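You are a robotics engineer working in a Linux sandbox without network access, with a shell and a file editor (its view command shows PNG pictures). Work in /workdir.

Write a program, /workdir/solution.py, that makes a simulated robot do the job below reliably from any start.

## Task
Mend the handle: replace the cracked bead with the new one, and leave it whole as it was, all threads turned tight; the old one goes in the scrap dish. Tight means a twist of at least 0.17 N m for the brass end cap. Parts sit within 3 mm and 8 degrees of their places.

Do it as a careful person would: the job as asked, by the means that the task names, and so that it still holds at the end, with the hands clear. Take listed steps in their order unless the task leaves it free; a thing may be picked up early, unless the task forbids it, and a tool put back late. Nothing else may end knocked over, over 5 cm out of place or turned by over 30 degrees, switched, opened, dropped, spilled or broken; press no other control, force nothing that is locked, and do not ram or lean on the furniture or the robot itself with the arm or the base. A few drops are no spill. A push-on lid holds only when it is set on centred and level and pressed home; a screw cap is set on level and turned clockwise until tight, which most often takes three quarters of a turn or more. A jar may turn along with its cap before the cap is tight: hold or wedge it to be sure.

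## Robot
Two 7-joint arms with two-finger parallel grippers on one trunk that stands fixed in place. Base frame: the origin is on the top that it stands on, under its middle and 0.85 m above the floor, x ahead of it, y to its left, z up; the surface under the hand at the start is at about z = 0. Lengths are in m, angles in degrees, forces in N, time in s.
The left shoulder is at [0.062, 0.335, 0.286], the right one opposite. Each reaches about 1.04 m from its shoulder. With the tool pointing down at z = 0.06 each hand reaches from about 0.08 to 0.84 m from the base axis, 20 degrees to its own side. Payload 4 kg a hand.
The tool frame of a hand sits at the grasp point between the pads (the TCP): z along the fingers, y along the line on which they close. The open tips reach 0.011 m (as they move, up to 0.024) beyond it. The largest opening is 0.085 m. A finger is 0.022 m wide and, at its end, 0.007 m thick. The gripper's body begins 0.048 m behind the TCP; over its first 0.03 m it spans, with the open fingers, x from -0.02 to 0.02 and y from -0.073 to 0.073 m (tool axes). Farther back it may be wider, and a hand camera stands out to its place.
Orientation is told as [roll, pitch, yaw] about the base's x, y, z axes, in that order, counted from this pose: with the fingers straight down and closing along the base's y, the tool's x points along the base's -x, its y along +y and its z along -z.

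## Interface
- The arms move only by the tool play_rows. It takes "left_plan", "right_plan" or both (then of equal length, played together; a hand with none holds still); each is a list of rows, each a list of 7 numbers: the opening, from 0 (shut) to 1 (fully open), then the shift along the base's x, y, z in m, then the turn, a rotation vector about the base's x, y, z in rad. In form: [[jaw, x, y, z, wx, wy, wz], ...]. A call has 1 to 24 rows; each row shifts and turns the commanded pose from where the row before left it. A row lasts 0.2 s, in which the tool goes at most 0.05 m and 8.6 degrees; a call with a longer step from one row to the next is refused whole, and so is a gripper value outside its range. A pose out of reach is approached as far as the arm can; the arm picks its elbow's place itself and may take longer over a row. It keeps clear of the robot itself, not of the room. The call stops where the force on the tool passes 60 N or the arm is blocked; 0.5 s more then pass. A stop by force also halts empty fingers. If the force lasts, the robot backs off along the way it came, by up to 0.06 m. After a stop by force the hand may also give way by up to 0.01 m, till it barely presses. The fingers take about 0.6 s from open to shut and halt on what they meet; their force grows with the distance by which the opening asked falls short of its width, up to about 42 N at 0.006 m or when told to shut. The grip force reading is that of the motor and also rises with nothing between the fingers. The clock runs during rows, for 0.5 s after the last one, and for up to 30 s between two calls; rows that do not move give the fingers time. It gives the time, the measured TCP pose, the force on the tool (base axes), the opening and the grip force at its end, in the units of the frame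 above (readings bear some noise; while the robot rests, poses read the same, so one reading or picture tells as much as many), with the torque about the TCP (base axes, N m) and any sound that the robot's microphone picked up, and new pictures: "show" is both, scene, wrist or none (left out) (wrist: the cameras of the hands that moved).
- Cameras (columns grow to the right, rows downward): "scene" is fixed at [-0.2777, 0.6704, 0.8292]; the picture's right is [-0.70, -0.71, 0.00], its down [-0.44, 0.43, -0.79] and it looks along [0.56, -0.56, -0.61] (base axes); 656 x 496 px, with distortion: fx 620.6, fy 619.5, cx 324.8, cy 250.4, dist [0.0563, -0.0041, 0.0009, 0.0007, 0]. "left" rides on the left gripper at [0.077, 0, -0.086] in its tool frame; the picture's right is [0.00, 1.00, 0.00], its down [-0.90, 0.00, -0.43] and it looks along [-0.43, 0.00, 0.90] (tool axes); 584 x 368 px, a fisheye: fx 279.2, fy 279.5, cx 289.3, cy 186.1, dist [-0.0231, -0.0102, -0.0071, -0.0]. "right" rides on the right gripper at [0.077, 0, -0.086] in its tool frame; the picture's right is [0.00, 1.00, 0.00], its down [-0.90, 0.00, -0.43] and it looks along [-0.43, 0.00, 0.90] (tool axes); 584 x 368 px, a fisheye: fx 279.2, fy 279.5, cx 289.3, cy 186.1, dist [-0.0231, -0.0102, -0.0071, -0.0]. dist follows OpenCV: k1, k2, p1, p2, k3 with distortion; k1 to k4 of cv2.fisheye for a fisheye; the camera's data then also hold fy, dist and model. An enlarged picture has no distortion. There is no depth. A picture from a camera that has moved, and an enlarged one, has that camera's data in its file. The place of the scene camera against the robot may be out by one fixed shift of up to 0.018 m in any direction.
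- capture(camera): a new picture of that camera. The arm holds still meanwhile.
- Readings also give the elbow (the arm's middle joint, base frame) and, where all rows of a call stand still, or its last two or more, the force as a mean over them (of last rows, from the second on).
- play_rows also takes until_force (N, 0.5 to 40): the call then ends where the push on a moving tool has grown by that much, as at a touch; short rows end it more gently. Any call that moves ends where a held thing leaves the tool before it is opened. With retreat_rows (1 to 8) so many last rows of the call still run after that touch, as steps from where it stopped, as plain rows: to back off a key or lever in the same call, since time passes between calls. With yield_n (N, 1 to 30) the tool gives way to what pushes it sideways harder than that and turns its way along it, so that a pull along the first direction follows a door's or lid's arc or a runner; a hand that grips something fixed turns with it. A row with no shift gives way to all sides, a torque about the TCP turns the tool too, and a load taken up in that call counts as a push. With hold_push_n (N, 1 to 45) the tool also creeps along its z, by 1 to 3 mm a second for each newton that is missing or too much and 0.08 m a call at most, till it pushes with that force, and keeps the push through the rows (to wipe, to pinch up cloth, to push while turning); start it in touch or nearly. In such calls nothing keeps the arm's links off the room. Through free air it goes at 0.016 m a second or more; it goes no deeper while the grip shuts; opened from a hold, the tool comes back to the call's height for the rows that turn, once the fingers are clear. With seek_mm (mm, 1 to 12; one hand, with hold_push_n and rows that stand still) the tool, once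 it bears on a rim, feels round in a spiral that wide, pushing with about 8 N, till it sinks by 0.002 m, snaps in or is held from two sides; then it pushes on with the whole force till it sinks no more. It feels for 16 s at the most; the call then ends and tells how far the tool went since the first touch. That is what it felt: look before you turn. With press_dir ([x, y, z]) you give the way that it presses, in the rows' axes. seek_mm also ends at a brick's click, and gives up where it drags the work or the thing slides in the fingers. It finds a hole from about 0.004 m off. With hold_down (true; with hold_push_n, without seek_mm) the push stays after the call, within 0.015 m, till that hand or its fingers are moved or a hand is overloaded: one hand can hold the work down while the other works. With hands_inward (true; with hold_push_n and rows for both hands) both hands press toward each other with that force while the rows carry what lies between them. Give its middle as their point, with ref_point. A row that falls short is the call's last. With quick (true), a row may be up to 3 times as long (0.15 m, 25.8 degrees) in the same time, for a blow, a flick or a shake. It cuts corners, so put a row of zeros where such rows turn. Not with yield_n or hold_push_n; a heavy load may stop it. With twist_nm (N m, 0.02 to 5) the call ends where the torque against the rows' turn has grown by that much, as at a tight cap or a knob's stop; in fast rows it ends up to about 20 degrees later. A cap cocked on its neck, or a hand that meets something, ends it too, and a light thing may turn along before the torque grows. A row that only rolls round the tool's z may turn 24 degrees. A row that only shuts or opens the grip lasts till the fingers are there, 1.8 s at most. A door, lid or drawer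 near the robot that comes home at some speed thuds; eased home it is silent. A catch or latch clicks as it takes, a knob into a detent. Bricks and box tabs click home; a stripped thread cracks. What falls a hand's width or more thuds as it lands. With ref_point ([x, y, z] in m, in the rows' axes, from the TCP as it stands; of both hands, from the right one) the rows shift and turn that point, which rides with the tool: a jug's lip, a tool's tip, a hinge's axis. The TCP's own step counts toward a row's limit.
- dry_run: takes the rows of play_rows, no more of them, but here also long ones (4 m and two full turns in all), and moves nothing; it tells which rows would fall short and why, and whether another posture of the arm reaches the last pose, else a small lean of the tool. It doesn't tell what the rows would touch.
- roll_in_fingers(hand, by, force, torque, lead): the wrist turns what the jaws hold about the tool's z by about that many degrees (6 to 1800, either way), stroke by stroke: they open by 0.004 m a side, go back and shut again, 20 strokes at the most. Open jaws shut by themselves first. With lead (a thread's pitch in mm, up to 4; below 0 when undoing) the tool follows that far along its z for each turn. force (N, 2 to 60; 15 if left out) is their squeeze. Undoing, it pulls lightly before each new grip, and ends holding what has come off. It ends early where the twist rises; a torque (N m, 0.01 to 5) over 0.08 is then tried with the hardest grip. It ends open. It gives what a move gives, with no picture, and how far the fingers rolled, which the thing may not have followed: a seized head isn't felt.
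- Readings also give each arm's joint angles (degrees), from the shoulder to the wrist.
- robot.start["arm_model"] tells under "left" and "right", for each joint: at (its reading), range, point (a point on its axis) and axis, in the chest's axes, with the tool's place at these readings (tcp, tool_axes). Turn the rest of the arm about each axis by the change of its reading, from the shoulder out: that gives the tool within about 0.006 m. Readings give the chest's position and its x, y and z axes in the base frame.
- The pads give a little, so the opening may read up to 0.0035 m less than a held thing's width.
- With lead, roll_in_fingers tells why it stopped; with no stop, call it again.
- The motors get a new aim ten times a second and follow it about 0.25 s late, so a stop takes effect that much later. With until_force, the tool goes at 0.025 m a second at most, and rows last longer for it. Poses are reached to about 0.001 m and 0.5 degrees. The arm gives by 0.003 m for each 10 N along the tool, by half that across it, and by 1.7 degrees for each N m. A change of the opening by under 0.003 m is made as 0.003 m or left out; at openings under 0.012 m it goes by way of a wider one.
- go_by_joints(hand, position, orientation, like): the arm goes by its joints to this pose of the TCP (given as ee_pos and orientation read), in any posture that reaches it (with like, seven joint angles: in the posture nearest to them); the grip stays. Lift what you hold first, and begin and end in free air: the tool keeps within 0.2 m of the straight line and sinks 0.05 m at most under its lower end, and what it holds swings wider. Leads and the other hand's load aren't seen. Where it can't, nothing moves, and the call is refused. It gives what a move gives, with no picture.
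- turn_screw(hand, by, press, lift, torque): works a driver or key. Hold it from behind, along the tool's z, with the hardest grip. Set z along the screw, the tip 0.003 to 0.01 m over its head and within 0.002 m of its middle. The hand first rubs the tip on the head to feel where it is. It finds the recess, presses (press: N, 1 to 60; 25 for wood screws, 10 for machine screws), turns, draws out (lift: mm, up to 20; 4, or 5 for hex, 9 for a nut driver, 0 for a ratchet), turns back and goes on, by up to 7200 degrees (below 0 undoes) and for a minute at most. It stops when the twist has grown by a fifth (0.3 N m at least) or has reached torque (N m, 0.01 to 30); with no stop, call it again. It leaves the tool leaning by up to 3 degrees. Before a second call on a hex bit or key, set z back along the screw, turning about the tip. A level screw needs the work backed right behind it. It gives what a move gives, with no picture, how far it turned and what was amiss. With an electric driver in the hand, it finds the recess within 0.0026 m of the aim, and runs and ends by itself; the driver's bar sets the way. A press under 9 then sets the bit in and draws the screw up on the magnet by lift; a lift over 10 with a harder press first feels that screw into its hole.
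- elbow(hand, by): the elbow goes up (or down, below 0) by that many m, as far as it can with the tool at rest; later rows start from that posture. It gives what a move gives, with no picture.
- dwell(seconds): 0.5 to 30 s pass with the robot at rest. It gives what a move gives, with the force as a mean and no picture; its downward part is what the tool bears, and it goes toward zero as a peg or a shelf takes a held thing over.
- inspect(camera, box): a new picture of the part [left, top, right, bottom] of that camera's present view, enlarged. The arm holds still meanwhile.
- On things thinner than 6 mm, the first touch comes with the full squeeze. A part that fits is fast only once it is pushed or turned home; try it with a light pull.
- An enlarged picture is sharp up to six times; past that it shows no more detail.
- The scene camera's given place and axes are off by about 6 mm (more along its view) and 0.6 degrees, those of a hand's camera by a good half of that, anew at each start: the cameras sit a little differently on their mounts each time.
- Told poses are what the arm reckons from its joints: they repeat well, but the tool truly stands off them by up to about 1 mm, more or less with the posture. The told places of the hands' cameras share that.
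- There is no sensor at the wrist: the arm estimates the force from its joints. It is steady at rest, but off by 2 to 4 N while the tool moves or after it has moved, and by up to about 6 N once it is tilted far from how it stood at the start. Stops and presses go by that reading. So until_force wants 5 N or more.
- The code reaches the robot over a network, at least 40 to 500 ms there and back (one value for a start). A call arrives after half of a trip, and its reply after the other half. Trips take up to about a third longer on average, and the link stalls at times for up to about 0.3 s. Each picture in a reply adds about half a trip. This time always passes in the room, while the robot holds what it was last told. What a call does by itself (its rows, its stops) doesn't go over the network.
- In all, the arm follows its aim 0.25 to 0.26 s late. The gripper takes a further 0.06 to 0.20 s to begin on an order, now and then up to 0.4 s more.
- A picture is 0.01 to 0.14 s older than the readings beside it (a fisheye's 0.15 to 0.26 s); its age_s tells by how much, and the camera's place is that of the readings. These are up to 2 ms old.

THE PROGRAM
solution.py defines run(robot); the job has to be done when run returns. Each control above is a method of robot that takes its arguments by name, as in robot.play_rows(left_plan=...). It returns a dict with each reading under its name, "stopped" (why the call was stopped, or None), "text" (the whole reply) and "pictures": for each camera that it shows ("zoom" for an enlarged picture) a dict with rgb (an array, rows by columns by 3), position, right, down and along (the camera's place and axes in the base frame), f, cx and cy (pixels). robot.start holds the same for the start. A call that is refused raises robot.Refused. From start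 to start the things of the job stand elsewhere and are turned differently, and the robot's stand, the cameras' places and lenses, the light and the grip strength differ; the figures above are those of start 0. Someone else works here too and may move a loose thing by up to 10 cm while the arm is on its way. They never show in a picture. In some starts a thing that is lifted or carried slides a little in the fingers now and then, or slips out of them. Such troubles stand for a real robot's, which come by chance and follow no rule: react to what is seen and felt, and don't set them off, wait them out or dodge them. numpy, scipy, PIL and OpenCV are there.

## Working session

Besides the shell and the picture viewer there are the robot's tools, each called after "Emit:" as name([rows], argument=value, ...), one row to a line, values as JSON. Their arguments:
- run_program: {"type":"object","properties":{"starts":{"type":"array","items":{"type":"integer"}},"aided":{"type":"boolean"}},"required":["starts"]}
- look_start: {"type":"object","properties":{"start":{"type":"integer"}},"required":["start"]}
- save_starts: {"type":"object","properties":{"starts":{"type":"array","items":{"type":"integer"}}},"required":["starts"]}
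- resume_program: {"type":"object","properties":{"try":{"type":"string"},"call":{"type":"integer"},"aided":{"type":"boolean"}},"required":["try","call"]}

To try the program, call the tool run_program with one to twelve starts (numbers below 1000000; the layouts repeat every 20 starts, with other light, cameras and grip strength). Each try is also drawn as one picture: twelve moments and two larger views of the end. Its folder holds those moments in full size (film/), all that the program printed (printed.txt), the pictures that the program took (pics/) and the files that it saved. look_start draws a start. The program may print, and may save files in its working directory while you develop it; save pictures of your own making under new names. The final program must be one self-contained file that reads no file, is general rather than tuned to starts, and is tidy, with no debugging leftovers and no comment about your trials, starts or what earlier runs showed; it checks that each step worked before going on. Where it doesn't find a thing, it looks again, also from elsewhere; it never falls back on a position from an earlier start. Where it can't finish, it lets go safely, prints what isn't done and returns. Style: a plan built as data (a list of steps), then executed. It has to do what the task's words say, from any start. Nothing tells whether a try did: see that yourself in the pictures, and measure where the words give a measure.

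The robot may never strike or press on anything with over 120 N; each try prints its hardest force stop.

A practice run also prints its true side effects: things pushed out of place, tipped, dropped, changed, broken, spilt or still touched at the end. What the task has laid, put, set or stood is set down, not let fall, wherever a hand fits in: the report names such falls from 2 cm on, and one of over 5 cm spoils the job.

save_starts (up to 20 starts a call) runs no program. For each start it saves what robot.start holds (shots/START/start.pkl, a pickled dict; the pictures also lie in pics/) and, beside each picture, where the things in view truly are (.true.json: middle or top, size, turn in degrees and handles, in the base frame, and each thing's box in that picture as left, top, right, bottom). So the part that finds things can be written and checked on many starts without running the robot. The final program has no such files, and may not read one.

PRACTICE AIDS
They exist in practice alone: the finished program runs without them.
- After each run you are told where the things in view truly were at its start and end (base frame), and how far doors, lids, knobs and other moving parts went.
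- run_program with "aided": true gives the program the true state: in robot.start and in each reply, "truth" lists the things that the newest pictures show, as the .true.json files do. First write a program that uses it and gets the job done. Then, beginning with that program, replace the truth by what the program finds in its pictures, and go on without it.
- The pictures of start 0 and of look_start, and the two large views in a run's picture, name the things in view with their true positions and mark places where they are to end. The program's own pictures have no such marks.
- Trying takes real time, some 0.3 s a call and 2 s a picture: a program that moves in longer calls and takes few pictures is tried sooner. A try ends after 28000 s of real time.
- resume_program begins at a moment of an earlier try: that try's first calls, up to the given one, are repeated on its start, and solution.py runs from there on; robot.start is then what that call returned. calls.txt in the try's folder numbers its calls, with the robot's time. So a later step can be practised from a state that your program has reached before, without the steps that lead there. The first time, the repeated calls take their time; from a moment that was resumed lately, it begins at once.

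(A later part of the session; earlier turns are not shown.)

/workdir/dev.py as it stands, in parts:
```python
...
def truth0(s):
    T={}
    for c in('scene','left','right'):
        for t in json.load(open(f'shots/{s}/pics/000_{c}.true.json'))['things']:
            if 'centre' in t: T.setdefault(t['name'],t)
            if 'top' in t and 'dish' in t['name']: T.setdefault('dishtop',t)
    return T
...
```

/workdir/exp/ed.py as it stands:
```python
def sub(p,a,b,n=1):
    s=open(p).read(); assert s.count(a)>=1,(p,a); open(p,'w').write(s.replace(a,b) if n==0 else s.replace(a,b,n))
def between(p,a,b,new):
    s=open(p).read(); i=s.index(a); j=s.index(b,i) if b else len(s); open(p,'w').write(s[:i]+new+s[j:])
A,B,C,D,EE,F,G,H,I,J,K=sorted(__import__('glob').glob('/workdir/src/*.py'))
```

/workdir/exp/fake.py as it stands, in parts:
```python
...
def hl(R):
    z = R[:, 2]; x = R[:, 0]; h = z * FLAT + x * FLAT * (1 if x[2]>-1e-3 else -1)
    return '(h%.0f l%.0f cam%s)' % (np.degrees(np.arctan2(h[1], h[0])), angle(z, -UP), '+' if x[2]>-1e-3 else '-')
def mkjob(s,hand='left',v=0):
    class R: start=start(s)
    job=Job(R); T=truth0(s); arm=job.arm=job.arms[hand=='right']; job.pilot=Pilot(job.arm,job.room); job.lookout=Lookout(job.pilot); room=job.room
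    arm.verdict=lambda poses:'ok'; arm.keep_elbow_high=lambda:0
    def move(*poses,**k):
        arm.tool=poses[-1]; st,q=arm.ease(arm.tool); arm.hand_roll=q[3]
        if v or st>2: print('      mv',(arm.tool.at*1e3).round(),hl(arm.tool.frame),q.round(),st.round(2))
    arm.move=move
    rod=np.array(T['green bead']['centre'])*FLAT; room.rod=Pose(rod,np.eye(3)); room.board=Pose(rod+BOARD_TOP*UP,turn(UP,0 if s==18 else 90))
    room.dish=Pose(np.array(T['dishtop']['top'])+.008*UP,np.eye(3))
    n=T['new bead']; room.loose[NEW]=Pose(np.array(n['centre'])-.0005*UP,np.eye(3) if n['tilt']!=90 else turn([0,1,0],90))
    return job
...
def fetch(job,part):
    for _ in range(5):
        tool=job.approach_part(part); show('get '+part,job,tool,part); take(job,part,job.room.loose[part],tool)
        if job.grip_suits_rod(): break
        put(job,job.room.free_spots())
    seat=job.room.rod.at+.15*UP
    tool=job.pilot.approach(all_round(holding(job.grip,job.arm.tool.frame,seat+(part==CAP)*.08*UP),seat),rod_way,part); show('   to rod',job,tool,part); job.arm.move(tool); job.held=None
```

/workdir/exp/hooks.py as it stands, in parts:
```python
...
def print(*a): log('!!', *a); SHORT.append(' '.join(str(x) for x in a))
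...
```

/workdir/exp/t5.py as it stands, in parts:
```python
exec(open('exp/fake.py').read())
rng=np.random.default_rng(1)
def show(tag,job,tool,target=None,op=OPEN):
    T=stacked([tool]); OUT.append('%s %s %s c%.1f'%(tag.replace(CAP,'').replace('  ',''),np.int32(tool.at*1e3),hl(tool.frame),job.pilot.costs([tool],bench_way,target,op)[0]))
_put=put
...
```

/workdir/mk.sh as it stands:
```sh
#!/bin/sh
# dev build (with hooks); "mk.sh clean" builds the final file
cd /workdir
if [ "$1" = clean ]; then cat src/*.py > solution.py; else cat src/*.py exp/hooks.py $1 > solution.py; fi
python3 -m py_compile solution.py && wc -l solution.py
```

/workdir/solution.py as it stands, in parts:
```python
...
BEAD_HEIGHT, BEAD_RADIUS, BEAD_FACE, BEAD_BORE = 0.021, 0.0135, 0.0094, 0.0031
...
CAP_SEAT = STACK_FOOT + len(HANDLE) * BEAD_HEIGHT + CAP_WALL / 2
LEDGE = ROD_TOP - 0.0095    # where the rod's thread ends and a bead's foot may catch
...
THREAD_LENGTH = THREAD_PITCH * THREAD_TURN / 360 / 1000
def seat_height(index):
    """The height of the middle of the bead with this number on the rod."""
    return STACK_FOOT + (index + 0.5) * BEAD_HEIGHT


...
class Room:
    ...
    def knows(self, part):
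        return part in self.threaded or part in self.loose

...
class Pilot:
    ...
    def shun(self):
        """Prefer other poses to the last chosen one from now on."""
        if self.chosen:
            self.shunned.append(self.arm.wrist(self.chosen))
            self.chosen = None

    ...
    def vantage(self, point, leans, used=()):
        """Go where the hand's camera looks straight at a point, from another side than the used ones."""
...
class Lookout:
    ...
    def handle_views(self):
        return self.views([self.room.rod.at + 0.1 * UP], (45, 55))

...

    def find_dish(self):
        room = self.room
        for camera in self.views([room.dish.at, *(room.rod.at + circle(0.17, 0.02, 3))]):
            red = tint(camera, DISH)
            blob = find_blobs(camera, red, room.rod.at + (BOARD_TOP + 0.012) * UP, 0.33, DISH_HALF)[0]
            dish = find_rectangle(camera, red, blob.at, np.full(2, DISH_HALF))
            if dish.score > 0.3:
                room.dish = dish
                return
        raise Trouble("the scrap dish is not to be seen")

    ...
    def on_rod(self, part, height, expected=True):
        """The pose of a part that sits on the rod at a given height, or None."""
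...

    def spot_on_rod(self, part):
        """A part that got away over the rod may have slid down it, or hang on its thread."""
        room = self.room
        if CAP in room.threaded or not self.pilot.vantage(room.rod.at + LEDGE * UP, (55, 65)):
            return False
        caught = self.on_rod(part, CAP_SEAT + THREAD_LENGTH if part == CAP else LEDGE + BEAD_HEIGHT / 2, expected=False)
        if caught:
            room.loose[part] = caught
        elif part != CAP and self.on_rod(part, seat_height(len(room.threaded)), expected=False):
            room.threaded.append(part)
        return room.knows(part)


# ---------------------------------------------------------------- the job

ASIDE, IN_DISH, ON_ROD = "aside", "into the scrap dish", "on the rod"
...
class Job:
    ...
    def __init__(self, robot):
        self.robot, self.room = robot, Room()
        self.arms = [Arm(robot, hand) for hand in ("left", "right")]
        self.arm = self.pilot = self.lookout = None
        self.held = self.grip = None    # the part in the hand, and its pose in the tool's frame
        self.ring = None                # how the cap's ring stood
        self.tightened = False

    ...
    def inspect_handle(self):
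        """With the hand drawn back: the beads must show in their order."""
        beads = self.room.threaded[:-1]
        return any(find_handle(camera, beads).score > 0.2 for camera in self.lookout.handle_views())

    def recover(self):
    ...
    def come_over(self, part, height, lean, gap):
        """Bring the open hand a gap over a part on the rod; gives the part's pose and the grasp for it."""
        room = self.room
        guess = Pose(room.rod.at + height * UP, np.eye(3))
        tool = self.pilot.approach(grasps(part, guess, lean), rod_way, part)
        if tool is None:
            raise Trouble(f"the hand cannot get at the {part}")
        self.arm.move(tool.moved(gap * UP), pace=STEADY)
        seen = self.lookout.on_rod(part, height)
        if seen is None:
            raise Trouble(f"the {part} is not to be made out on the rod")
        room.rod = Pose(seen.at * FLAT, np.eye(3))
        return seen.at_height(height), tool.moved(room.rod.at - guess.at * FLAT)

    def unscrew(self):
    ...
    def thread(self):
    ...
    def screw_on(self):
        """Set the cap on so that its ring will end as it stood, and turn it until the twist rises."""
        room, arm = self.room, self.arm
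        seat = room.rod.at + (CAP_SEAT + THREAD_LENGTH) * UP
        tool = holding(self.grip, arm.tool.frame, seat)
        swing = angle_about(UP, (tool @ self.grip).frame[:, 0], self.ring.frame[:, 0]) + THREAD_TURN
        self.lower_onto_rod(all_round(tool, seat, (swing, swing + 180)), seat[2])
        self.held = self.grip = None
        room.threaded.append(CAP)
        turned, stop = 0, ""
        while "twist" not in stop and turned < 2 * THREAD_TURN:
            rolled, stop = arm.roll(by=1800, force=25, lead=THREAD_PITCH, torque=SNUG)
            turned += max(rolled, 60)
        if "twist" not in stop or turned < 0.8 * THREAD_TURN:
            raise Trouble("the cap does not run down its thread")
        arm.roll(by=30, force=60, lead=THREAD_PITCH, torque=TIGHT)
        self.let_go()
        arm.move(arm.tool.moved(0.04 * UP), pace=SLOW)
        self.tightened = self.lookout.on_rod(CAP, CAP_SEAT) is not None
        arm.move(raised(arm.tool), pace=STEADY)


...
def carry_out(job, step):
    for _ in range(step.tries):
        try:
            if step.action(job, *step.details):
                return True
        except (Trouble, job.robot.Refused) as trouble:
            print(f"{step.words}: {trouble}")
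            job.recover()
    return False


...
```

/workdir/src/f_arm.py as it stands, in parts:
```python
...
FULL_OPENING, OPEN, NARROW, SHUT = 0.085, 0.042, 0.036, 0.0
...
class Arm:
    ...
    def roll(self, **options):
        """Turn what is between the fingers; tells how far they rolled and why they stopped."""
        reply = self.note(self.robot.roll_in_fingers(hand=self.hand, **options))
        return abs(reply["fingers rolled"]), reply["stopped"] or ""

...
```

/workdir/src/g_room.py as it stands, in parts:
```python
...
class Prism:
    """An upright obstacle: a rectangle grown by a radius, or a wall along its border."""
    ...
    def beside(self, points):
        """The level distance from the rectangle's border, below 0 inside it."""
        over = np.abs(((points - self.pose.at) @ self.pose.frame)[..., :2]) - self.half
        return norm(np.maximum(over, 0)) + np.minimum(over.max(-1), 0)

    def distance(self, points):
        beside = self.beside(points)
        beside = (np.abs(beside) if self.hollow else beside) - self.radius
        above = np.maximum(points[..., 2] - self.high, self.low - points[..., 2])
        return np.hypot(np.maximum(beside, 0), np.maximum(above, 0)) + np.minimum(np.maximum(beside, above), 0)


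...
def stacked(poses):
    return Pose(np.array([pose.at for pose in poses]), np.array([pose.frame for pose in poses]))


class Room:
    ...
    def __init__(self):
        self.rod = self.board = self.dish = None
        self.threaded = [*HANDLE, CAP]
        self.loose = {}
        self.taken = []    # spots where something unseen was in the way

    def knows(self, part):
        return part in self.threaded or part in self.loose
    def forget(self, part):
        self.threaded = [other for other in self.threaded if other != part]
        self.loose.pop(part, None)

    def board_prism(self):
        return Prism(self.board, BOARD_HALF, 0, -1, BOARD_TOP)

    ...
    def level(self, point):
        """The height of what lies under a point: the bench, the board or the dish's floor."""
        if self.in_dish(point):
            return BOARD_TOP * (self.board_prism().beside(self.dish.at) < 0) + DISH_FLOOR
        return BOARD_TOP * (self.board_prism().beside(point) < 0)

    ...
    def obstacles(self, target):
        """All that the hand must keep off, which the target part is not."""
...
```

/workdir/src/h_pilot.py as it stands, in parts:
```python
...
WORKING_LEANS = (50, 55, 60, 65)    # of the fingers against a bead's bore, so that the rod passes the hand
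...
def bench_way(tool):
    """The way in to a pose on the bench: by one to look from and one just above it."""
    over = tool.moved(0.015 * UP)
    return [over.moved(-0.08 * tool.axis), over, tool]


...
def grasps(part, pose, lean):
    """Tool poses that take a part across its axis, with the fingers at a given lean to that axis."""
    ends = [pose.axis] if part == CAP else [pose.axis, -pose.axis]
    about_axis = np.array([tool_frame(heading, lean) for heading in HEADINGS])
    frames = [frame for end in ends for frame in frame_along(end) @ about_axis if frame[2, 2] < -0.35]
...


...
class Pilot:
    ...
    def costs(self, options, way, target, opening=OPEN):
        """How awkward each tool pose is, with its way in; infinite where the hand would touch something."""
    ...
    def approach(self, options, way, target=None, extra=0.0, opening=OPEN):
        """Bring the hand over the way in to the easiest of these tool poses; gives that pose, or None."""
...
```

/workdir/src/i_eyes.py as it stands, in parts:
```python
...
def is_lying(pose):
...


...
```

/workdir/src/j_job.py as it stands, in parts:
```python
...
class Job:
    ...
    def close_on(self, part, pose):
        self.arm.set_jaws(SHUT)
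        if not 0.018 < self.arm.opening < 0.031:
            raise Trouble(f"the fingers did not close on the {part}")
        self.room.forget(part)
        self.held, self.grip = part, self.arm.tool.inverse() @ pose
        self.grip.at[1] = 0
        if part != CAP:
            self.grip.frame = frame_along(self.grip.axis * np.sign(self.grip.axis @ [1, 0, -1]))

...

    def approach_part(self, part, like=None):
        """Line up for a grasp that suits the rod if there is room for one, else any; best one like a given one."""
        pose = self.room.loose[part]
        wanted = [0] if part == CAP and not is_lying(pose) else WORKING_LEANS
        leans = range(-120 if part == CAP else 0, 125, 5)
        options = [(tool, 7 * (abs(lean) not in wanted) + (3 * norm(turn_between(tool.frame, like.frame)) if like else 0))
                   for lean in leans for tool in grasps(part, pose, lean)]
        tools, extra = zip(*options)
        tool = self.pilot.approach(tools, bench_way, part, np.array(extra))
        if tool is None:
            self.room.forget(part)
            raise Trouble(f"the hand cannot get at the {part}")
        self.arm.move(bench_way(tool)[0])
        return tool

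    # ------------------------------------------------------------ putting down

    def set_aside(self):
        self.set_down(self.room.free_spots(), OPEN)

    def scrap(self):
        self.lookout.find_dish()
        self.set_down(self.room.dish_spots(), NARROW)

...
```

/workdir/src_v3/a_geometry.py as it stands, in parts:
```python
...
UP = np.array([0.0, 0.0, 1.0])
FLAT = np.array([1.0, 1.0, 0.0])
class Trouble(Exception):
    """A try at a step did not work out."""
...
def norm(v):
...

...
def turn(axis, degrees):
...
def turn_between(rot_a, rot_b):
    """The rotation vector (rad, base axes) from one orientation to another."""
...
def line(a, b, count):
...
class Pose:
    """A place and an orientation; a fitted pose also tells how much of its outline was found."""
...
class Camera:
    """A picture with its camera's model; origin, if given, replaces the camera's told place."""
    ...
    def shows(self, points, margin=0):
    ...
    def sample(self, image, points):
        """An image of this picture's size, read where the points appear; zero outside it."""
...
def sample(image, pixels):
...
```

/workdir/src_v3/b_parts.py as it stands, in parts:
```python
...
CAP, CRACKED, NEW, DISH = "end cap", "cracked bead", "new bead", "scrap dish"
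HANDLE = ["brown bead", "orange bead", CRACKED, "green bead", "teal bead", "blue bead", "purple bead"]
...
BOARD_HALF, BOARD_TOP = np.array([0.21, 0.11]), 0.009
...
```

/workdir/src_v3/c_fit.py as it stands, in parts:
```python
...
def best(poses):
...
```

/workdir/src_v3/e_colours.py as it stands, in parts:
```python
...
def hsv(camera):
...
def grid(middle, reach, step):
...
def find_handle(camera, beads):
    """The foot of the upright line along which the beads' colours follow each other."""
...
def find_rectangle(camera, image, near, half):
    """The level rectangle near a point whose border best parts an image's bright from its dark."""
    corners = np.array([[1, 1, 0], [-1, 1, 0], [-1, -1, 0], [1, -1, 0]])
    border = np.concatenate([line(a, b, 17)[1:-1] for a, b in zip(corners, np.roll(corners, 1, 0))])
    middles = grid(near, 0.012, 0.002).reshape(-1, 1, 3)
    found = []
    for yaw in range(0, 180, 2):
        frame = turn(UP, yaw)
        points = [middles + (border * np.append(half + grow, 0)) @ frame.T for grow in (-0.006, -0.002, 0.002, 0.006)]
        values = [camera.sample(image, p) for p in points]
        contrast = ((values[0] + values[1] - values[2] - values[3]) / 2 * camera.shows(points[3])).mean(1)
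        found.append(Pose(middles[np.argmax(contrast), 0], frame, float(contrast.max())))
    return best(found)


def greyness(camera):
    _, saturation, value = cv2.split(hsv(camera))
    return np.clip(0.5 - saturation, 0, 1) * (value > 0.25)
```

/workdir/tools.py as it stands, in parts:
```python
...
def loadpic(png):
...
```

View /workdir/view/board.png

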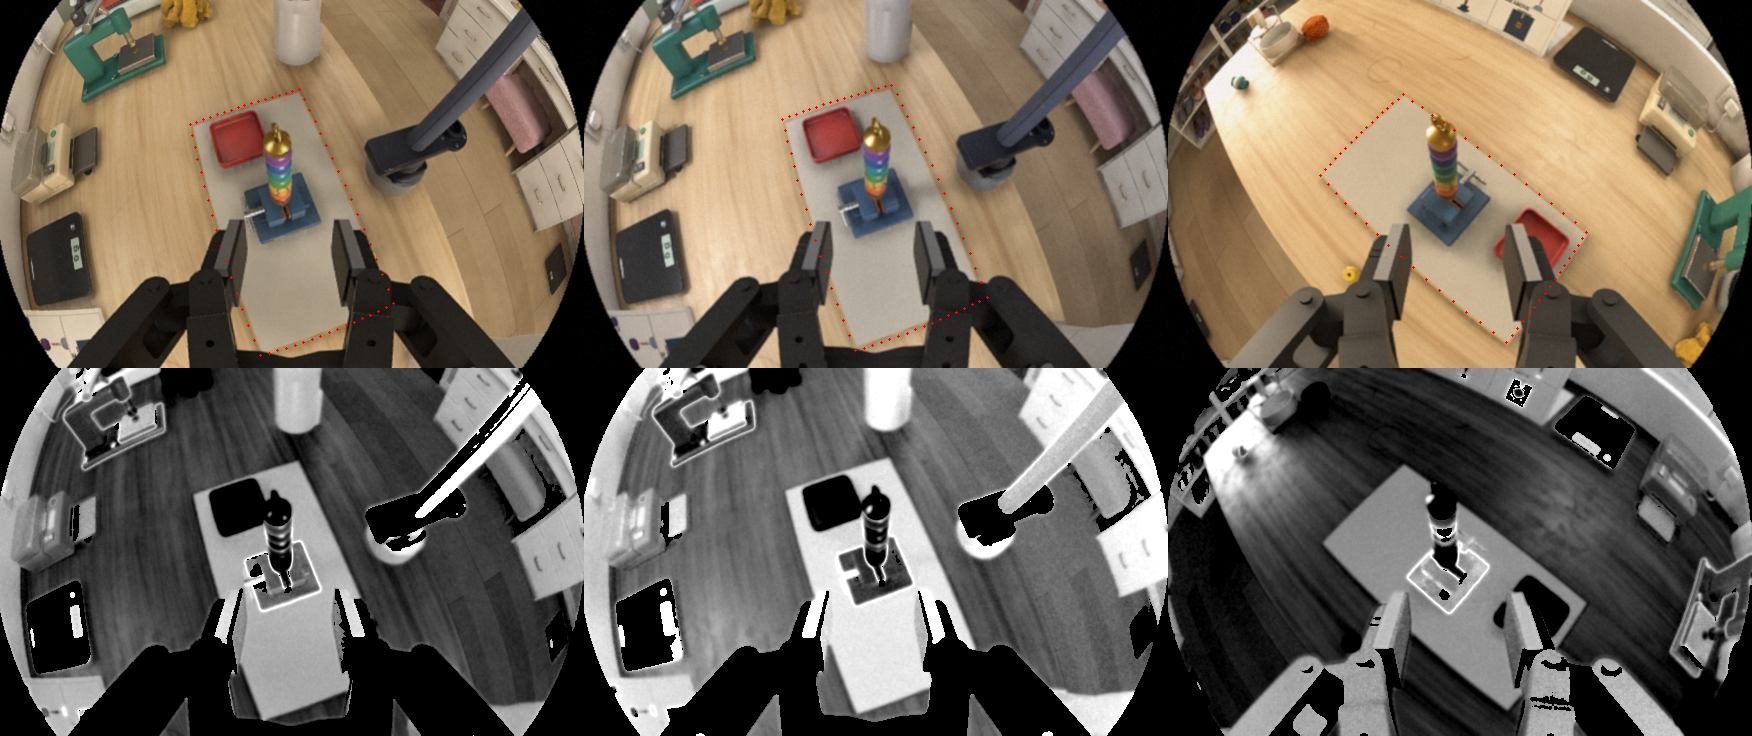

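```bash
cd /workdir && python3 - <<'E'
exec(open('exp/ed.py').read())
between(EE,"def greyness(",None,'''def greyness(camera):
    """How grey each pixel is; not a number on and near the dark ones, such as the hand's."""
    _, saturation, value = cv2.split(hsv(camera))
    return np.where(cv2.erode(value, np.ones((9, 9))) > 0.25, 1 - saturation, np.nan).astype(np.float32)


''')
sub(EE,"    for yaw in range(0, 180, 2):","    for yaw in range(180):")
sub(EE,"        contrast = ((values[0] + values[1] - values[2] - values[3]) / 2 * camera.shows(points[3])).mean(1)",
       "        contrast = np.nan_to_num((values[0] + values[1] - values[2] - values[3]) / 2 * camera.shows(points[3])).mean(1)")
E
python3 - <<'E'
exec(open('/workdir/dev.py').read())
import time
out=[]
for run in sorted(glob.glob('runs/01[5678]*')):
    p=sorted(f for f in glob.glob(f'{run}/pics/*_left.png') if '000_' not in f)[0]
    cam=Camera(loadpic(p)); s=int(run.split('start')[1])%20
    rod=np.array(truth0(s)['green bead']['centre'])*FLAT; t=time.time()
    r=find_handle(cam,HANDLE); b=find_rectangle(cam,greyness(cam),r.at+BOARD_TOP*UP,BOARD_HALF)
    out.append('%s %s y%d s%.2f'%(run[7:].replace('_start','/'),np.int32(((b.at-rod)[:2]*1e3).round()),round(np.degrees(np.arctan2(b.frame[1,0],b.frame[0,0]))),b.score))
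print(' | '.join(out),time.time()-t)
E
```

```text
5/0 [3 1] y90 s0.11 | 5/1 [-1  3] y89 s0.12 | 5/12 [3 0] y90 s0.10 | 5/13 [-1  1] y93 s0.08 | 5/18 [4 1] y0 s0.09 | 5/19 [ 1 -4] y90 s0.10 | 5/3 [-1 -3] y92 s0.08 | 5/6 [-5  0] y90 s0.12 | 5/8 [2 6] y90 s0.11 | 5/9 [-4 -6] y89 s0.12 | 6/13 [-1  3] y91 s0.08 | 6/18 [-4  1] y1 s0.08 | 6/2 [-4  0] y89 s0.09 | 6/4 [1 0] y91 s0.08 | 6/5 [-2 -6] y90 s0.10 | 6/7 [-3  1] y90 s0.09 | 6/8 [2 6] y90 s0.12 | 6/9 [-2 -6] y89 s0.11 | 7/20 [-1 -3] y90 s0.10 | 7/21 [2 2] y89 s0.11 | 7/23 [ 3 -5] y90 s0.11 | 7/25 [8 4] y90 s0.07 | 7/34 [-4  7] y90 s0.06 | 7/38 [-1 -1] y0 s0.10 | 8/26 [-3 -6] y90 s0.08 | 8/30 [-5  4] y90 s0.06 | 8/31 [ 5 -6] y90 s0.09 | 8/32 [ 0 -2] y90 s0.07 | 8/35 [-7 10] y90 s0.06 | 8/36 [0 0] y88 s0.08 | 8/37 [10  7] y90 s0.07 | 8/39 [-4 -1] y91 s0.07 1.0857841968536377
```

```bash
cd /workdir && cat > exp/bd.py <<'E'
exec(open('/workdir/dev.py').read())
data=[]
for run in sorted(glob.glob('runs/01[5678]*')):
    p=sorted(f for f in glob.glob(f'{run}/pics/*_left.png') if '000_' not in f)[0]
    cam=Camera(loadpic(p)); s=int(run.split('start')[1])%20
    rod=np.array(truth0(s)['green bead']['centre'])*FLAT
    data.append((run,cam,rod,find_handle(cam,HANDLE),0 if s==18 else 90))
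def fr(camera, image, near, half, f, grows):
    corners = np.array([[1, 1, 0], [-1, 1, 0], [-1, -1, 0], [1, -1, 0]])
    border = np.concatenate([line(a, b, 25)[1:-1] for a, b in zip(corners, np.roll(corners, 1, 0))])
    middles = grid(near, 0.012, 0.002).reshape(-1, 1, 3); found = []
    for yaw in (*range(-8,9),*range(82,99)):
        frame = turn(UP, yaw)
        points = [middles + (border * np.append(half + grow, 0)) @ frame.T for grow in grows]
        v = [camera.sample(image, p) for p in points]
        contrast = np.nan_to_num(f((v[0] + v[1] - v[2] - v[3]) / 2) * camera.shows(points[3])).mean(1)
        found.append(Pose(middles[np.argmax(contrast), 0], frame, float(contrast.max())))
    return best(found)
def g(cam,k,lim):
    _, s, v = cv2.split(hsv(cam)); return np.where(cv2.erode(v, np.ones((k, k))) > 0.25, np.clip(lim-s,0,1), np.nan).astype(np.float32)
for name,k,lim,f,gr in (('plain',9,1,lambda c:c,(-.006,-.002,.002,.006)),('lim',9,.5,lambda c:c,(-.006,-.002,.002,.006)),('lim3',3,.5,lambda c:c,(-.006,-.002,.002,.006)),('clip',3,.5,lambda c:np.clip(c,0,.15),(-.006,-.002,.002,.006)),('clip9',9,.5,lambda c:np.clip(c,0,.15),(-.006,-.002,.002,.006)),('clipn',3,.5,lambda c:np.clip(c,0,.15),(-.004,-.0015,.0015,.004)),('sqrt',3,.5,lambda c:np.sqrt(np.clip(c,0,1)),(-.004,-.0015,.0015,.004))):
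    E=[]
    for run,cam,rod,r,y in data:
        b=fr(cam,g(cam,k,lim),r.at+BOARD_TOP*UP,BOARD_HALF,f,gr); E.append([*((b.at-rod)[:2]*1e3),np.degrees(np.arctan2(b.frame[1,0],b.frame[0,0]))-y,b.score*100])
    E=np.array(E); print(name,'rms',np.sqrt((E**2).mean(0)),'max',np.abs(E).max(0),'min s',E[:,3].min())
print(np.array([(r.at-rod)[:2]*1e3 for _,_,rod,r,_ in data]).std(0))
E
python3 - < exp/bd.py
```

```text
plain rms [3.99 4.44 0.47 9.43] max [10.   10.    2.   12.64] min s 5.78920878469944
lim rms [4.29 4.41 0.5  9.44] max [10.   10.    2.   12.71] min s 5.7892095297575
lim3 rms [4.42 4.32 0.73 9.72] max [10.   10.    3.   13.15] min s 6.048759073019028
clip rms [3.59 4.31 0.68 9.11] max [ 8.   10.    3.   11.67] min s 5.625642836093903
clip9 rms [3.68 4.42 0.43 8.85] max [ 8.   10.    1.   11.31] min s 5.487741529941559
clipn rms [4.45 4.53 0.61 7.79] max [10.   12.    2.   11.42] min s 5.310388281941414
sqrt rms [ 4.14  4.42  0.35 23.46] max [ 8.   10.    1.   31.42] min s 15.941201150417328
[3.42 3.47]
```

```bash
cd /workdir && python3 - <<'E'
exec(open('exp/bd.py').read().split("for name,k")[0])
E=[]
for run,cam,rod,r,y in data:
    b=fr(cam,g(cam,9,1),r.at+BOARD_TOP*UP,BOARD_HALF,lambda c:c,(-.006,-.002,.002,.006)); E.append([*((b.at-rod)[:2]*1e3),*((r.at-rod)[:2]*1e3),*((b.at-r.at)[:2]*1e3)])
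E=np.array(E); print(E.mean(0),E.std(0),np.abs(E).max(0))
E
```

```text
[-0.34  0.75  0.91 -0.94 -1.25  1.69] [3.97 4.37 3.42 3.47 3.49 2.01] [10. 10. 10.  6. 10.  6.]
```

```bash
cd /workdir && python3 - <<'E'
exec(open('exp/ed.py').read())
between(J,"    def approach_part(","    # ------------------------------------------------------------ putting down",'''    def approach_part(self, part, like=None):
        """Line up for a grasp that suits the rod if there is room for one, else any; best one like a given one."""
        pose, options, extra = self.room.loose[part], [], []
        wanted = [0] if part == CAP and not is_lying(pose) else WORKING_LEANS
        for askew in (0, -40, 40) if is_lying(pose) else (0,):
            for lean in range(-120 if part == CAP else 0, 125, 10 if askew else 5):
                for tool in grasps(part, Pose(pose.at, turn(UP, askew) @ pose.frame), lean):
                    unlike = 3 * norm(turn_between(tool.frame, like.frame)) if like else 0
                    options.append(tool)
                    extra.append(unlike + (14 if askew else 7 * (abs(lean) not in wanted)))
        tool = self.pilot.approach(options, bench_way, part, np.array(extra))
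        if tool is None:
            self.room.forget(part)
            self.room.board_doubt = 0.008
            raise Trouble(f"the hand cannot get at the {part}")
        self.arm.move(bench_way(tool)[0])
        return tool

''')
sub(G,"        self.taken = []    # spots where something unseen was in the way\n","        self.taken = []           # spots where something unseen was in the way\n        self.board_doubt = 0.0    # how far inside the board's border the fingertips may feel their way\n")
sub(G,"Prism(self.board, BOARD_HALF, 0, -1, BOARD_TOP)","Prism(self.board, BOARD_HALF, -self.board_doubt, -1, BOARD_TOP)")
sub(J,"if not 0.018 < self.arm.opening < 0.031:","if not 0.018 < self.arm.opening < 0.036:")
E
cat > exp/t6.py <<'E'
exec(open('exp/fake.py').read())
def show(tag,job,tool,target=None,op=OPEN):
    T=stacked([tool]); OUT.append('%s %s %s c%.1f'%(tag,np.int32(tool.at*1e3),hl(tool.frame),job.pilot.costs([tool],bench_way,target,op)[0]))
job=mkjob(12); room=job.room; room.loose={}; OUT=[]; room.threaded=HANDLE[:]
room.loose[CAP]=Pose(np.array([.094,-.25,.0126]),turn(UP,-31)@turn([0,1,0],113))
try: fetch(job,CAP)
except Exception as e: OUT.append(repr(e))
print(' | '.join(OUT))
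# map of places where a part cannot be taken
for part in (CAP,'green bead'):
    rng=np.random.default_rng(0); bad=[]; n=0; sk=0
    while n<150:
        job.room.threaded=HANDLE[:3]; job.room.loose={}; job.room.board_doubt=0.008
        at=room.rod.at+np.append(rng.uniform(-.3,.3,2),0); at[2]=room.level(at)+.013
        if norm(at-room.rod.at)>.3 or at[0]<-.05 or min(p.distance(at) for p in room.obstacles(None) if p.high>.015)<.014 or 0<room.board_prism().beside(at)<.013: continue
        n+=1; pose=room.loose[part]=Pose(at,turn(UP,rng.uniform(0,360))@turn([0,1,0],113 if part==CAP else 90))
        try:
            t=job.approach_part(part); sk+=abs(t.frame[:,1]@pose.axis)>.2
        except Trouble: bad.append(np.int32(at[:2]*1e3).tolist())
    print(part,'askew',sk,'bad',bad)
E
time python3 - < exp/t6.py 2>&1 | grep -v ' mv '
```

```text
get end cap [ 102 -247   30] (h160 l38 cam+) c1.9 | put end cap tilt90 [ 114 -161   41] (h-171 l10 cam+) c0.2 | get end cap [ 120 -160   41] (h-171 l25 cam+) c0.3 | put end cap tilt20 [ 124 -175   31] (h-31 l45 cam-) c3.1 | get end cap [ 143 -185   40] (h125 l20 cam-) c0.8 | put end cap tilt0 [ 138 -181   34] (h-82 l0 cam+) c0.8 | get end cap [ 138 -183   35] (h-80 l0 cam+) c0.4 |    to rod [208   0 250] (h-60 l0 cam+) c0.9
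end cap askew 8 bad [[67, 23], [254, 61], [132, -16], [-41, 49]]
green bead askew 8 bad [[256, -120], [67, 23], [254, 61], [61, -256], [224, -164], [132, -16]]
real	2m40.770s
user	2m40.645s
sys	0m0.263s
```

```bash
cd /workdir && python3 - <<'E'
exec(open('exp/ed.py').read())
between(I,"    def spot_on_rod(",None,'''    def spot_on_rod(self, part):
        """A part that got away over the rod may have slid down it, or hang on its thread."""
        room = self.room
        if CAP in room.threaded or not self.pilot.vantage(room.rod.at + LEDGE * UP, (55, 65)):
            return False
        caught = part != CAP and self.on_rod(part, LEDGE + BEAD_HEIGHT / 2, expected=False)
        seat = CAP_SEAT + THREAD_LENGTH / 2 if part == CAP else seat_height(len(room.threaded))
        if caught:
            room.loose[part] = caught
        elif self.on_rod(part, seat, expected=False):
            room.threaded.append(part)
        return room.knows(part)


''')
sub(I,'''    def find_dish(self):''','''    def find_rod(self):
        """Tell whether the beads on the rod show in their order, and follow the rod if it has been moved."""
        room = self.room
        for camera in self.handle_views():
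            rod = find_handle(camera, [part for part in room.threaded if part != CAP])
            moved = norm(rod.at - room.rod.at)
            if rod.score > 0.2 and moved < 0.12:
                room.rod = rod if moved > 0.02 else room.rod
                return True
        return False

    def find_dish(self):''')
sub(J,'''        beads = self.room.threaded[:-1]
        return any(find_handle(camera, beads).score > 0.2 for camera in self.lookout.handle_views())
''','''        return self.lookout.find_rod()
''')
sub(J,'''        if seen is None:
            raise Trouble(f"the {part} is not to be made out on the rod")
''','''        if seen is None:
            self.pilot.shun()
            self.lookout.find_rod()
            raise Trouble(f"the {part} is not to be made out on the rod")
''')
sub(J,'''        self.held = self.grip = None
        room.threaded.append(CAP)
''','''        self.held = self.grip = None
''')
sub(J,'''        self.tightened = self.lookout.on_rod(CAP, CAP_SEAT) is not None
''','''        if self.lookout.on_rod(CAP, CAP_SEAT):
            room.threaded.append(CAP)
            self.tightened = True
''')
sub(K,"except (Trouble, job.robot.Refused) as trouble:","except (Trouble, job.robot.Refused, ValueError, cv2.error) as trouble:")
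E
./mk.sh; awk 'length>120{print FILENAME": "FNR": "length}' src/*.py; python3 -m pyflakes solution.py 2>&1 | head; grep -il 'crack' runs/01[5678]*/log.txt | wc -l; grep -ih 'sound\|cracks\|thud' runs/01[5678]*/log.txt | sed 's/.*| *\([^|]*\(sound\|thud\)[^|]*\).*/\1/' | cut -c1-80 | sort | uniq -c | sort -rn | head
```

```text
1560 solution.py
src/i_eyes.py: 172: 121
src/j_job.py: 29: 122
src/j_job.py: 293: 127
python3.13: No module named pyflakes
32
      1 93 play_rows  t268/758 [253.1 150.  300.7] (h170 l52) F [ 0.6 -0.7 -0.4] op0.0 e
      1 682 play_rows  t1386/2611 [275.4 138.1 130.2] (h130 l0) F [ 1.4  0.4 -1.5] op0.0
      1 58 play_rows  t198/599 [ 139.9 -115.1  197.8] (h147 l70) F [-1.2  3.4  0.9] op38
      1 56 play_rows  t207/744 [650.1 338.4 231.8] (h109 l1) F [-0.4 -0.7 -0.2] op38.7 e
      1 56 play_rows  t190/609 [116.7 -81.8 163.8] (h70 l0) F [-0.3  0.   2.4] op38.9 el
      1 52 play_rows  t178/635 [ 135.2 -115.8  198.3] (h50 l1) F [ 0.8 -1.   0.3] op38.1
      1 51 play_rows  t187/603 [ 143.2 -111.   197.6] (h147 l70) F [ 1.3  1.5 -1.8] op38
      1 51 play_rows  t182/586 [114.2 -85.2 266.7] (h121 l69) F [ 1.5  1.  -1.9] op38.0 
      1 49 play_rows  t197/605 [ 143.6 -116.5  163.6] (h146 l70) F [-2.7 -0.5  0.1] op38
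      1 49 play_rows  t178/638 [ 139.7 -115.7  163.5] (h50 l0) F [ 0.1 -0.1  0.6] op38.7
```

```bash
cd /workdir && cat mk.sh && wc -l src/*.py && awk 'length>120 {print FILENAME":"FNR": "$0}' src/*.py
```

```text
#!/bin/sh
# dev build (with hooks); "mk.sh clean" builds the final file
cd /workdir
if [ "$1" = clean ]; then cat src/*.py > solution.py; else cat src/*.py exp/hooks.py $1 > solution.py; fi
python3 -m py_compile solution.py && wc -l solution.py
  163 src/a_geometry.py
   28 src/b_parts.py
  108 src/c_fit.py
   67 src/d_shapes.py
   64 src/e_colours.py
  164 src/f_arm.py
  145 src/g_room.py
  152 src/h_pilot.py
  209 src/i_eyes.py
  339 src/j_job.py
   48 src/k_plan.py
 1487 total
src/i_eyes.py:172:         if not any(self.spot(camera, part) for camera in self.views([*points, *(room.rod.at + circle(0.13, 0.016, 4))])):
src/j_job.py:29:             cameras = [Camera(self.robot.capture(camera=name)["pictures"][name]) for name in self.robot.start["pictures"]]
src/j_job.py:293:         stages = [(ROD_TOP + foot + 0.001, CREEP), (LEDGE + foot - 0.004, CREEP), (seat + 0.006, 0.005), (seat - 0.005, CREEP)]
```

```bash
cd /workdir && cat src/a_geometry.py src/b_parts.py src/c_fit.py
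```

```text
"""Mend a bead handle: swap its cracked bead for the new one and screw the end cap back on tight.

The job is a list of steps (see make_plan) that Job carries out one by one. Every part is
located by fitting its known outline to enlarged pictures of the hand's camera, and every step
checks its own outcome before the next one begins. Lengths are in metres, angles in degrees.
"""
from dataclasses import dataclass

import cv2
import numpy as np
from scipy.spatial.transform import Rotation

UP = np.array([0.0, 0.0, 1.0])
FLAT = np.array([1.0, 1.0, 0.0])


class Trouble(Exception):
    """A try at a step did not work out."""


# ---------------------------------------------------------------- geometry

def norm(v):
    return np.linalg.norm(v, axis=-1)


def unit(v):
    v = np.asarray(v, float)
    return v / (norm(v)[..., None] + 1e-12)


def angle(a, b):
    return np.degrees(np.arccos(np.clip(np.sum(unit(a) * unit(b), -1), -1, 1)))


def angle_about(axis, a, b):
    """The signed angle from a to b, both square to the axis."""
    return np.degrees(np.arctan2(np.sum(np.cross(a, b) * axis, -1), np.sum(a * b, -1)))


def turn(axis, degrees):
    return Rotation.from_rotvec(unit(axis) * np.radians(degrees)).as_matrix()


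def turn_onto(a, b):
    """The smallest rotation that takes direction a to direction b."""
    return turn(np.cross(a, b), angle(a, b))


def turn_between(rot_a, rot_b):
    """The rotation vector (rad, base axes) from one orientation to another."""
    return Rotation.from_matrix(rot_b @ rot_a.T).as_rotvec()


def frame_along(axis):
    """Some frame whose z is the given axis."""
    z = unit(axis)
    x = unit(np.cross(np.eye(3)[np.argmin(np.abs(z))], z))
    return np.column_stack([x, np.cross(z, x), z])


def tool_frame(heading, lean):
    """Fingers leaning from straight down toward a heading; with lean > 0 the camera is on top."""
    return turn(UP, heading) @ turn([0, -1, 0], lean) @ np.diag([1.0, -1.0, -1.0])


def circle(radius, height, count):
    a = np.linspace(0, 2 * np.pi, count, endpoint=False)
    return np.column_stack([radius * np.cos(a), radius * np.sin(a), np.full(count, height)])


def line(a, b, count):
    return np.linspace(np.asarray(a, float), np.asarray(b, float), count)


@dataclass
class Pose:
    """A place and an orientation; a fitted pose also tells how much of its outline was found."""
    at: np.ndarray
    frame: np.ndarray
    score: float = 0.0

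    @property
    def axis(self):
        return self.frame[..., 2]

    def moved(self, shift):
        return Pose(self.at + shift, self.frame)

    def at_height(self, z):
        return Pose(self.at * FLAT + z * UP, self.frame)

    def place(self, points):
        return self.at + points @ self.frame.T

    def inverse(self):
        return Pose(-self.at @ self.frame, self.frame.T)

    def __matmul__(self, other):
        return Pose(self.place(other.at), self.frame @ other.frame, other.score)


class Camera:
    """A picture with its camera's model; origin, if given, replaces the camera's told place."""

    def __init__(self, picture, origin=None):
        self.rgb = picture["rgb"]
        self.size = np.array(self.rgb.shape[1::-1])
        self.origin = np.asarray(picture["position"] if origin is None else origin, float)
        self.axes = np.array([picture[k] for k in ("right", "down", "along")], float)
        self.focal = np.array([picture["f"], picture.get("fy", picture["f"])])
        self.middle = np.array([picture["cx"], picture["cy"]])
        self.model = picture.get("model")
        self.dist = np.asarray(picture.get("dist", np.zeros(5)), float)

    def project(self, points):
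        local = (np.asarray(points) - self.origin) @ self.axes.T
        k = self.dist
        if self.model == "fisheye":
            off_axis = norm(local[..., :2]) + 1e-12
            t = np.arctan2(off_axis, local[..., 2])
            bent = np.where(t < 1.3, t * np.polyval([*k[3::-1], 1], t * t), 10)
            flat = local[..., :2] * (bent / off_axis)[..., None]
        else:
            flat = local[..., :2] / np.maximum(local[..., 2:], 1e-3)
            if self.model:
                r2 = np.minimum(np.sum(flat ** 2, -1), 2)
                flat = flat * np.polyval([k[4], k[1], k[0], 1], r2)[..., None]
        return self.middle + self.focal * flat

    def ray(self, pixel):
        flat = ((np.asarray(pixel, float) - self.middle) / self.focal).reshape(1, 1, 2)
        if self.model == "fisheye":
            flat = cv2.fisheye.undistortPoints(flat, np.eye(3), self.dist[:4])
        elif self.model:
            flat = cv2.undistortPoints(flat, np.eye(3), self.dist)
        return unit(np.append(flat.ravel(), 1) @ self.axes)

    def on_level(self, pixel, z):
        """Where a pixel's ray meets the level z; far away if it never does."""
        ray = self.ray(pixel)
        return self.origin + ray * (z - self.origin[2]) / min(ray[2], -1e-3)

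    def scale(self, point):
        """Pixels per metre at a point."""
        local = (point - self.origin) @ self.axes.T
        return self.focal[0] / (norm(local) if self.model == "fisheye" else max(local[2], 1e-3))

    def shows(self, points, margin=0):
        pixels = self.project(points)
        return np.all((pixels >= margin) & (pixels <= self.size - 1 - margin), -1)

    def sample(self, image, points):
        """An image of this picture's size, read where the points appear; zero outside it."""
        return sample(image, self.project(points))


def sample(image, pixels):
    grid = pixels.reshape(-1, pixels.shape[-2], 2).astype(np.float32)
    values = cv2.remap(image, grid, None, cv2.INTER_LINEAR)
    return values.reshape(pixels.shape[:-1] + image.shape[2:])


# ---------------------------------------------------------------- the parts

CAP, CRACKED, NEW, DISH = "end cap", "cracked bead", "new bead", "scrap dish"
HANDLE = ["brown bead", "orange bead", CRACKED, "green bead", "teal bead", "blue bead", "purple bead"]
HUES = {"brown bead": (20, 12), "orange bead": (21, 8), CRACKED: (42, 9), NEW: (46, 9),    # middle, spread
        "green bead": (100, 24), "teal bead": (170, 18), "blue bead": (219, 15), "purple bead": (281, 24),
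        CAP: (41, 8), DISH: (3, 9)}

BEAD_HEIGHT, BEAD_RADIUS, BEAD_FACE, BEAD_BORE = 0.021, 0.0135, 0.0094, 0.0031
BEAD_PROFILE = [(BEAD_FACE, 0.0105), (0.01235, 0.0068), (0.01325, 0.0034), (BEAD_RADIUS, 0.0)]
CAP_RADIUS, CAP_WALL = 0.01257, 0.0097
CAP_RING_RADIUS, CAP_RING_WIRE, CAP_RING_MIDDLE = 0.00795, 0.00215, 0.01846
ROD_RADIUS, ROD_TOP, STACK_FOOT = 0.0025, 0.229, 0.0707
BOARD_HALF, BOARD_TOP = np.array([0.21, 0.11]), 0.009
VICE_HALF, VICE_TOP = np.array([0.047, 0.06]), 0.066
DISH_HALF, DISH_FLOOR, DISH_RIM = 0.045, 0.004, 0.02
CAP_SEAT = STACK_FOOT + len(HANDLE) * BEAD_HEIGHT + CAP_WALL / 2
LEDGE = ROD_TOP - 0.0095    # where the rod's thread ends and a bead's foot may catch
THREAD_PITCH = 0.8          # mm per turn
THREAD_TURN = 1464          # degrees from where the cap's thread catches to where it is tight
THREAD_LENGTH = THREAD_PITCH * THREAD_TURN / 360 / 1000


def seat_height(index):
    """The height of the middle of the bead with this number on the rod."""
    return STACK_FOOT + (index + 0.5) * BEAD_HEIGHT


# ---------------------------------------------------------------- fitting outlines to pictures

class Edges:
    """Lays the outline of a known shape onto the edges of an enlarged picture.

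    A shape is a function (camera, pose) -> (points on its visible edges, their tangents).
    """

    def __init__(self, camera, near):
        self.camera = camera
        self.mm = camera.scale(near) / 1000
        smooth = cv2.GaussianBlur(np.sqrt(camera.rgb.astype(np.float32) + 4), (0, 0), 1.4)
        self.dx, self.dy = (cv2.Sobel(smooth, cv2.CV_32F, i, 1 - i, scale=1 / 8) for i in (1, 0))
        self.grain = 2.5 * np.median(norm(self.dx)) + 0.02

    def outline(self, shape, pose):
        points, tangents = shape(self.camera, pose)
        pixels = self.camera.project(points)
        along = unit(self.camera.project(points + 1e-5 * tangents) - pixels)
        return points, pixels, along[:, ::-1] * [1, -1]

    def slope(self, pixels, normals):
        """How steeply the colour changes across, rather than along, an outline."""
        dx, dy = sample(self.dx, pixels), sample(self.dy, pixels)
        nx, ny = normals[:, :1], normals[:, 1:]
        return np.maximum(norm(dx * nx + dy * ny) - 0.7 * norm(dx * ny - dy * nx), 0)

    def support(self, slope):
        return slope ** 2 / (slope ** 2 + self.grain ** 2)

    def slide(self, shape, pose, reach_mm, count=3):
        """The best few places for the outline when it is only slid across the picture."""
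        _, pixels, normals = self.outline(shape, pose)
        steps = np.arange(-reach_mm * self.mm, reach_mm * self.mm + 1, 3.0)
        shifts = np.stack(np.meshgrid(steps, steps), -1).reshape(-1, 2)
        scores = self.support(self.slope(pixels + shifts[:, None], normals)).mean(1)
        found = []
        for _ in range(count):
            shift = shifts[np.argmax(scores)]
            scores[norm(shifts - shift) < self.mm] = -1
            found.append(pose.moved(shift @ self.camera.axes[:2] / self.mm / 1000))
        return found

    def refine(self, shape, pose, spread, swing=0.0, start_mm=0.7):
        """Move and turn a shape onto the nearest edges.

        spread (m, per base axis) and swing (degrees, about the shape's own axes) say how far
        from its given pose the shape is expected to be.
        """
        doubt = np.concatenate([np.ones(3) * spread, np.ones(3) * np.radians(swing)]) + 1e-9
        change = np.zeros(6)
        now = pose
        for width in np.geomspace(max(start_mm * self.mm, 1.5), 1.5, 9):
            points, pixels, normals = self.outline(shape, now)
            offset, weight = self.nearest_edges(pixels, normals, width)
            motions = [*np.eye(3), *(np.cross(a, points - now.at) for a in now.frame.T)]
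            jacobian = np.column_stack([
                np.sum((self.camera.project(points + 1e-5 * m) - pixels) * normals, 1) / 1e-5
                for m in motions]) * doubt
            weighted = jacobian.T * weight / (2.0 * width) ** 2
            change += doubt * np.linalg.solve(weighted @ jacobian + np.eye(6),
                                              weighted @ offset - change / doubt)
            now = Pose(pose.at + change[:3], pose.frame @ Rotation.from_rotvec(change[3:]).as_matrix())
        return self.scored(shape, now)

    def scored(self, shape, pose, width=1.8):
        _, pixels, normals = self.outline(shape, pose)
        return Pose(pose.at, pose.frame, float(self.nearest_edges(pixels, normals, width)[1].mean()))

    def nearest_edges(self, pixels, normals, width):
        """For each outline point: the offset to its likeliest edge, and that edge's weight."""
        reach = int(2.5 * width) + 2
        offsets = np.arange(-reach, reach + 1.0)
        slope = self.slope(pixels + offsets[:, None, None] * normals, normals)
        before, here, after = slope[:-2], slope[1:-1], slope[2:]
        peak = (here >= before) & (here > after)
        place = offsets[1:-1, None] + peak * 0.5 * (before - after) / np.minimum(before - 2 * here + after, -1e-9)
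        weight = peak * self.support(here) * np.exp(-0.5 * (place / width) ** 2)
        chosen = np.argmax(weight * np.sqrt(here), 0), np.arange(len(pixels))
        return place[chosen], weight[chosen]


def best(poses):
    return max(filter(None, poses), key=lambda pose: pose.score, default=None)


def silhouette(camera, cloud, count):
    """Evenly spaced points, with tangents, around the outline of a convex body."""
    pixels = camera.project(cloud).astype(np.float32)
    hull = cv2.convexHull(pixels, returnPoints=False).ravel()
    hull = np.append(hull, hull[0])
    run = np.append(0, np.cumsum(norm(np.diff(pixels[hull], axis=0))))
    at = np.linspace(0, run[-1], count, endpoint=False)
    return loop(np.column_stack([np.interp(at, run, cloud[hull, k]) for k in range(3)]))


def loop(points):
    return points, unit(np.roll(points, -1, 0) - np.roll(points, 1, 0))


def joined(*edges):
    return tuple(np.concatenate(column) for column in zip(*edges))


def kept(edge, mask):
    return edge[0][mask], edge[1][mask]
```

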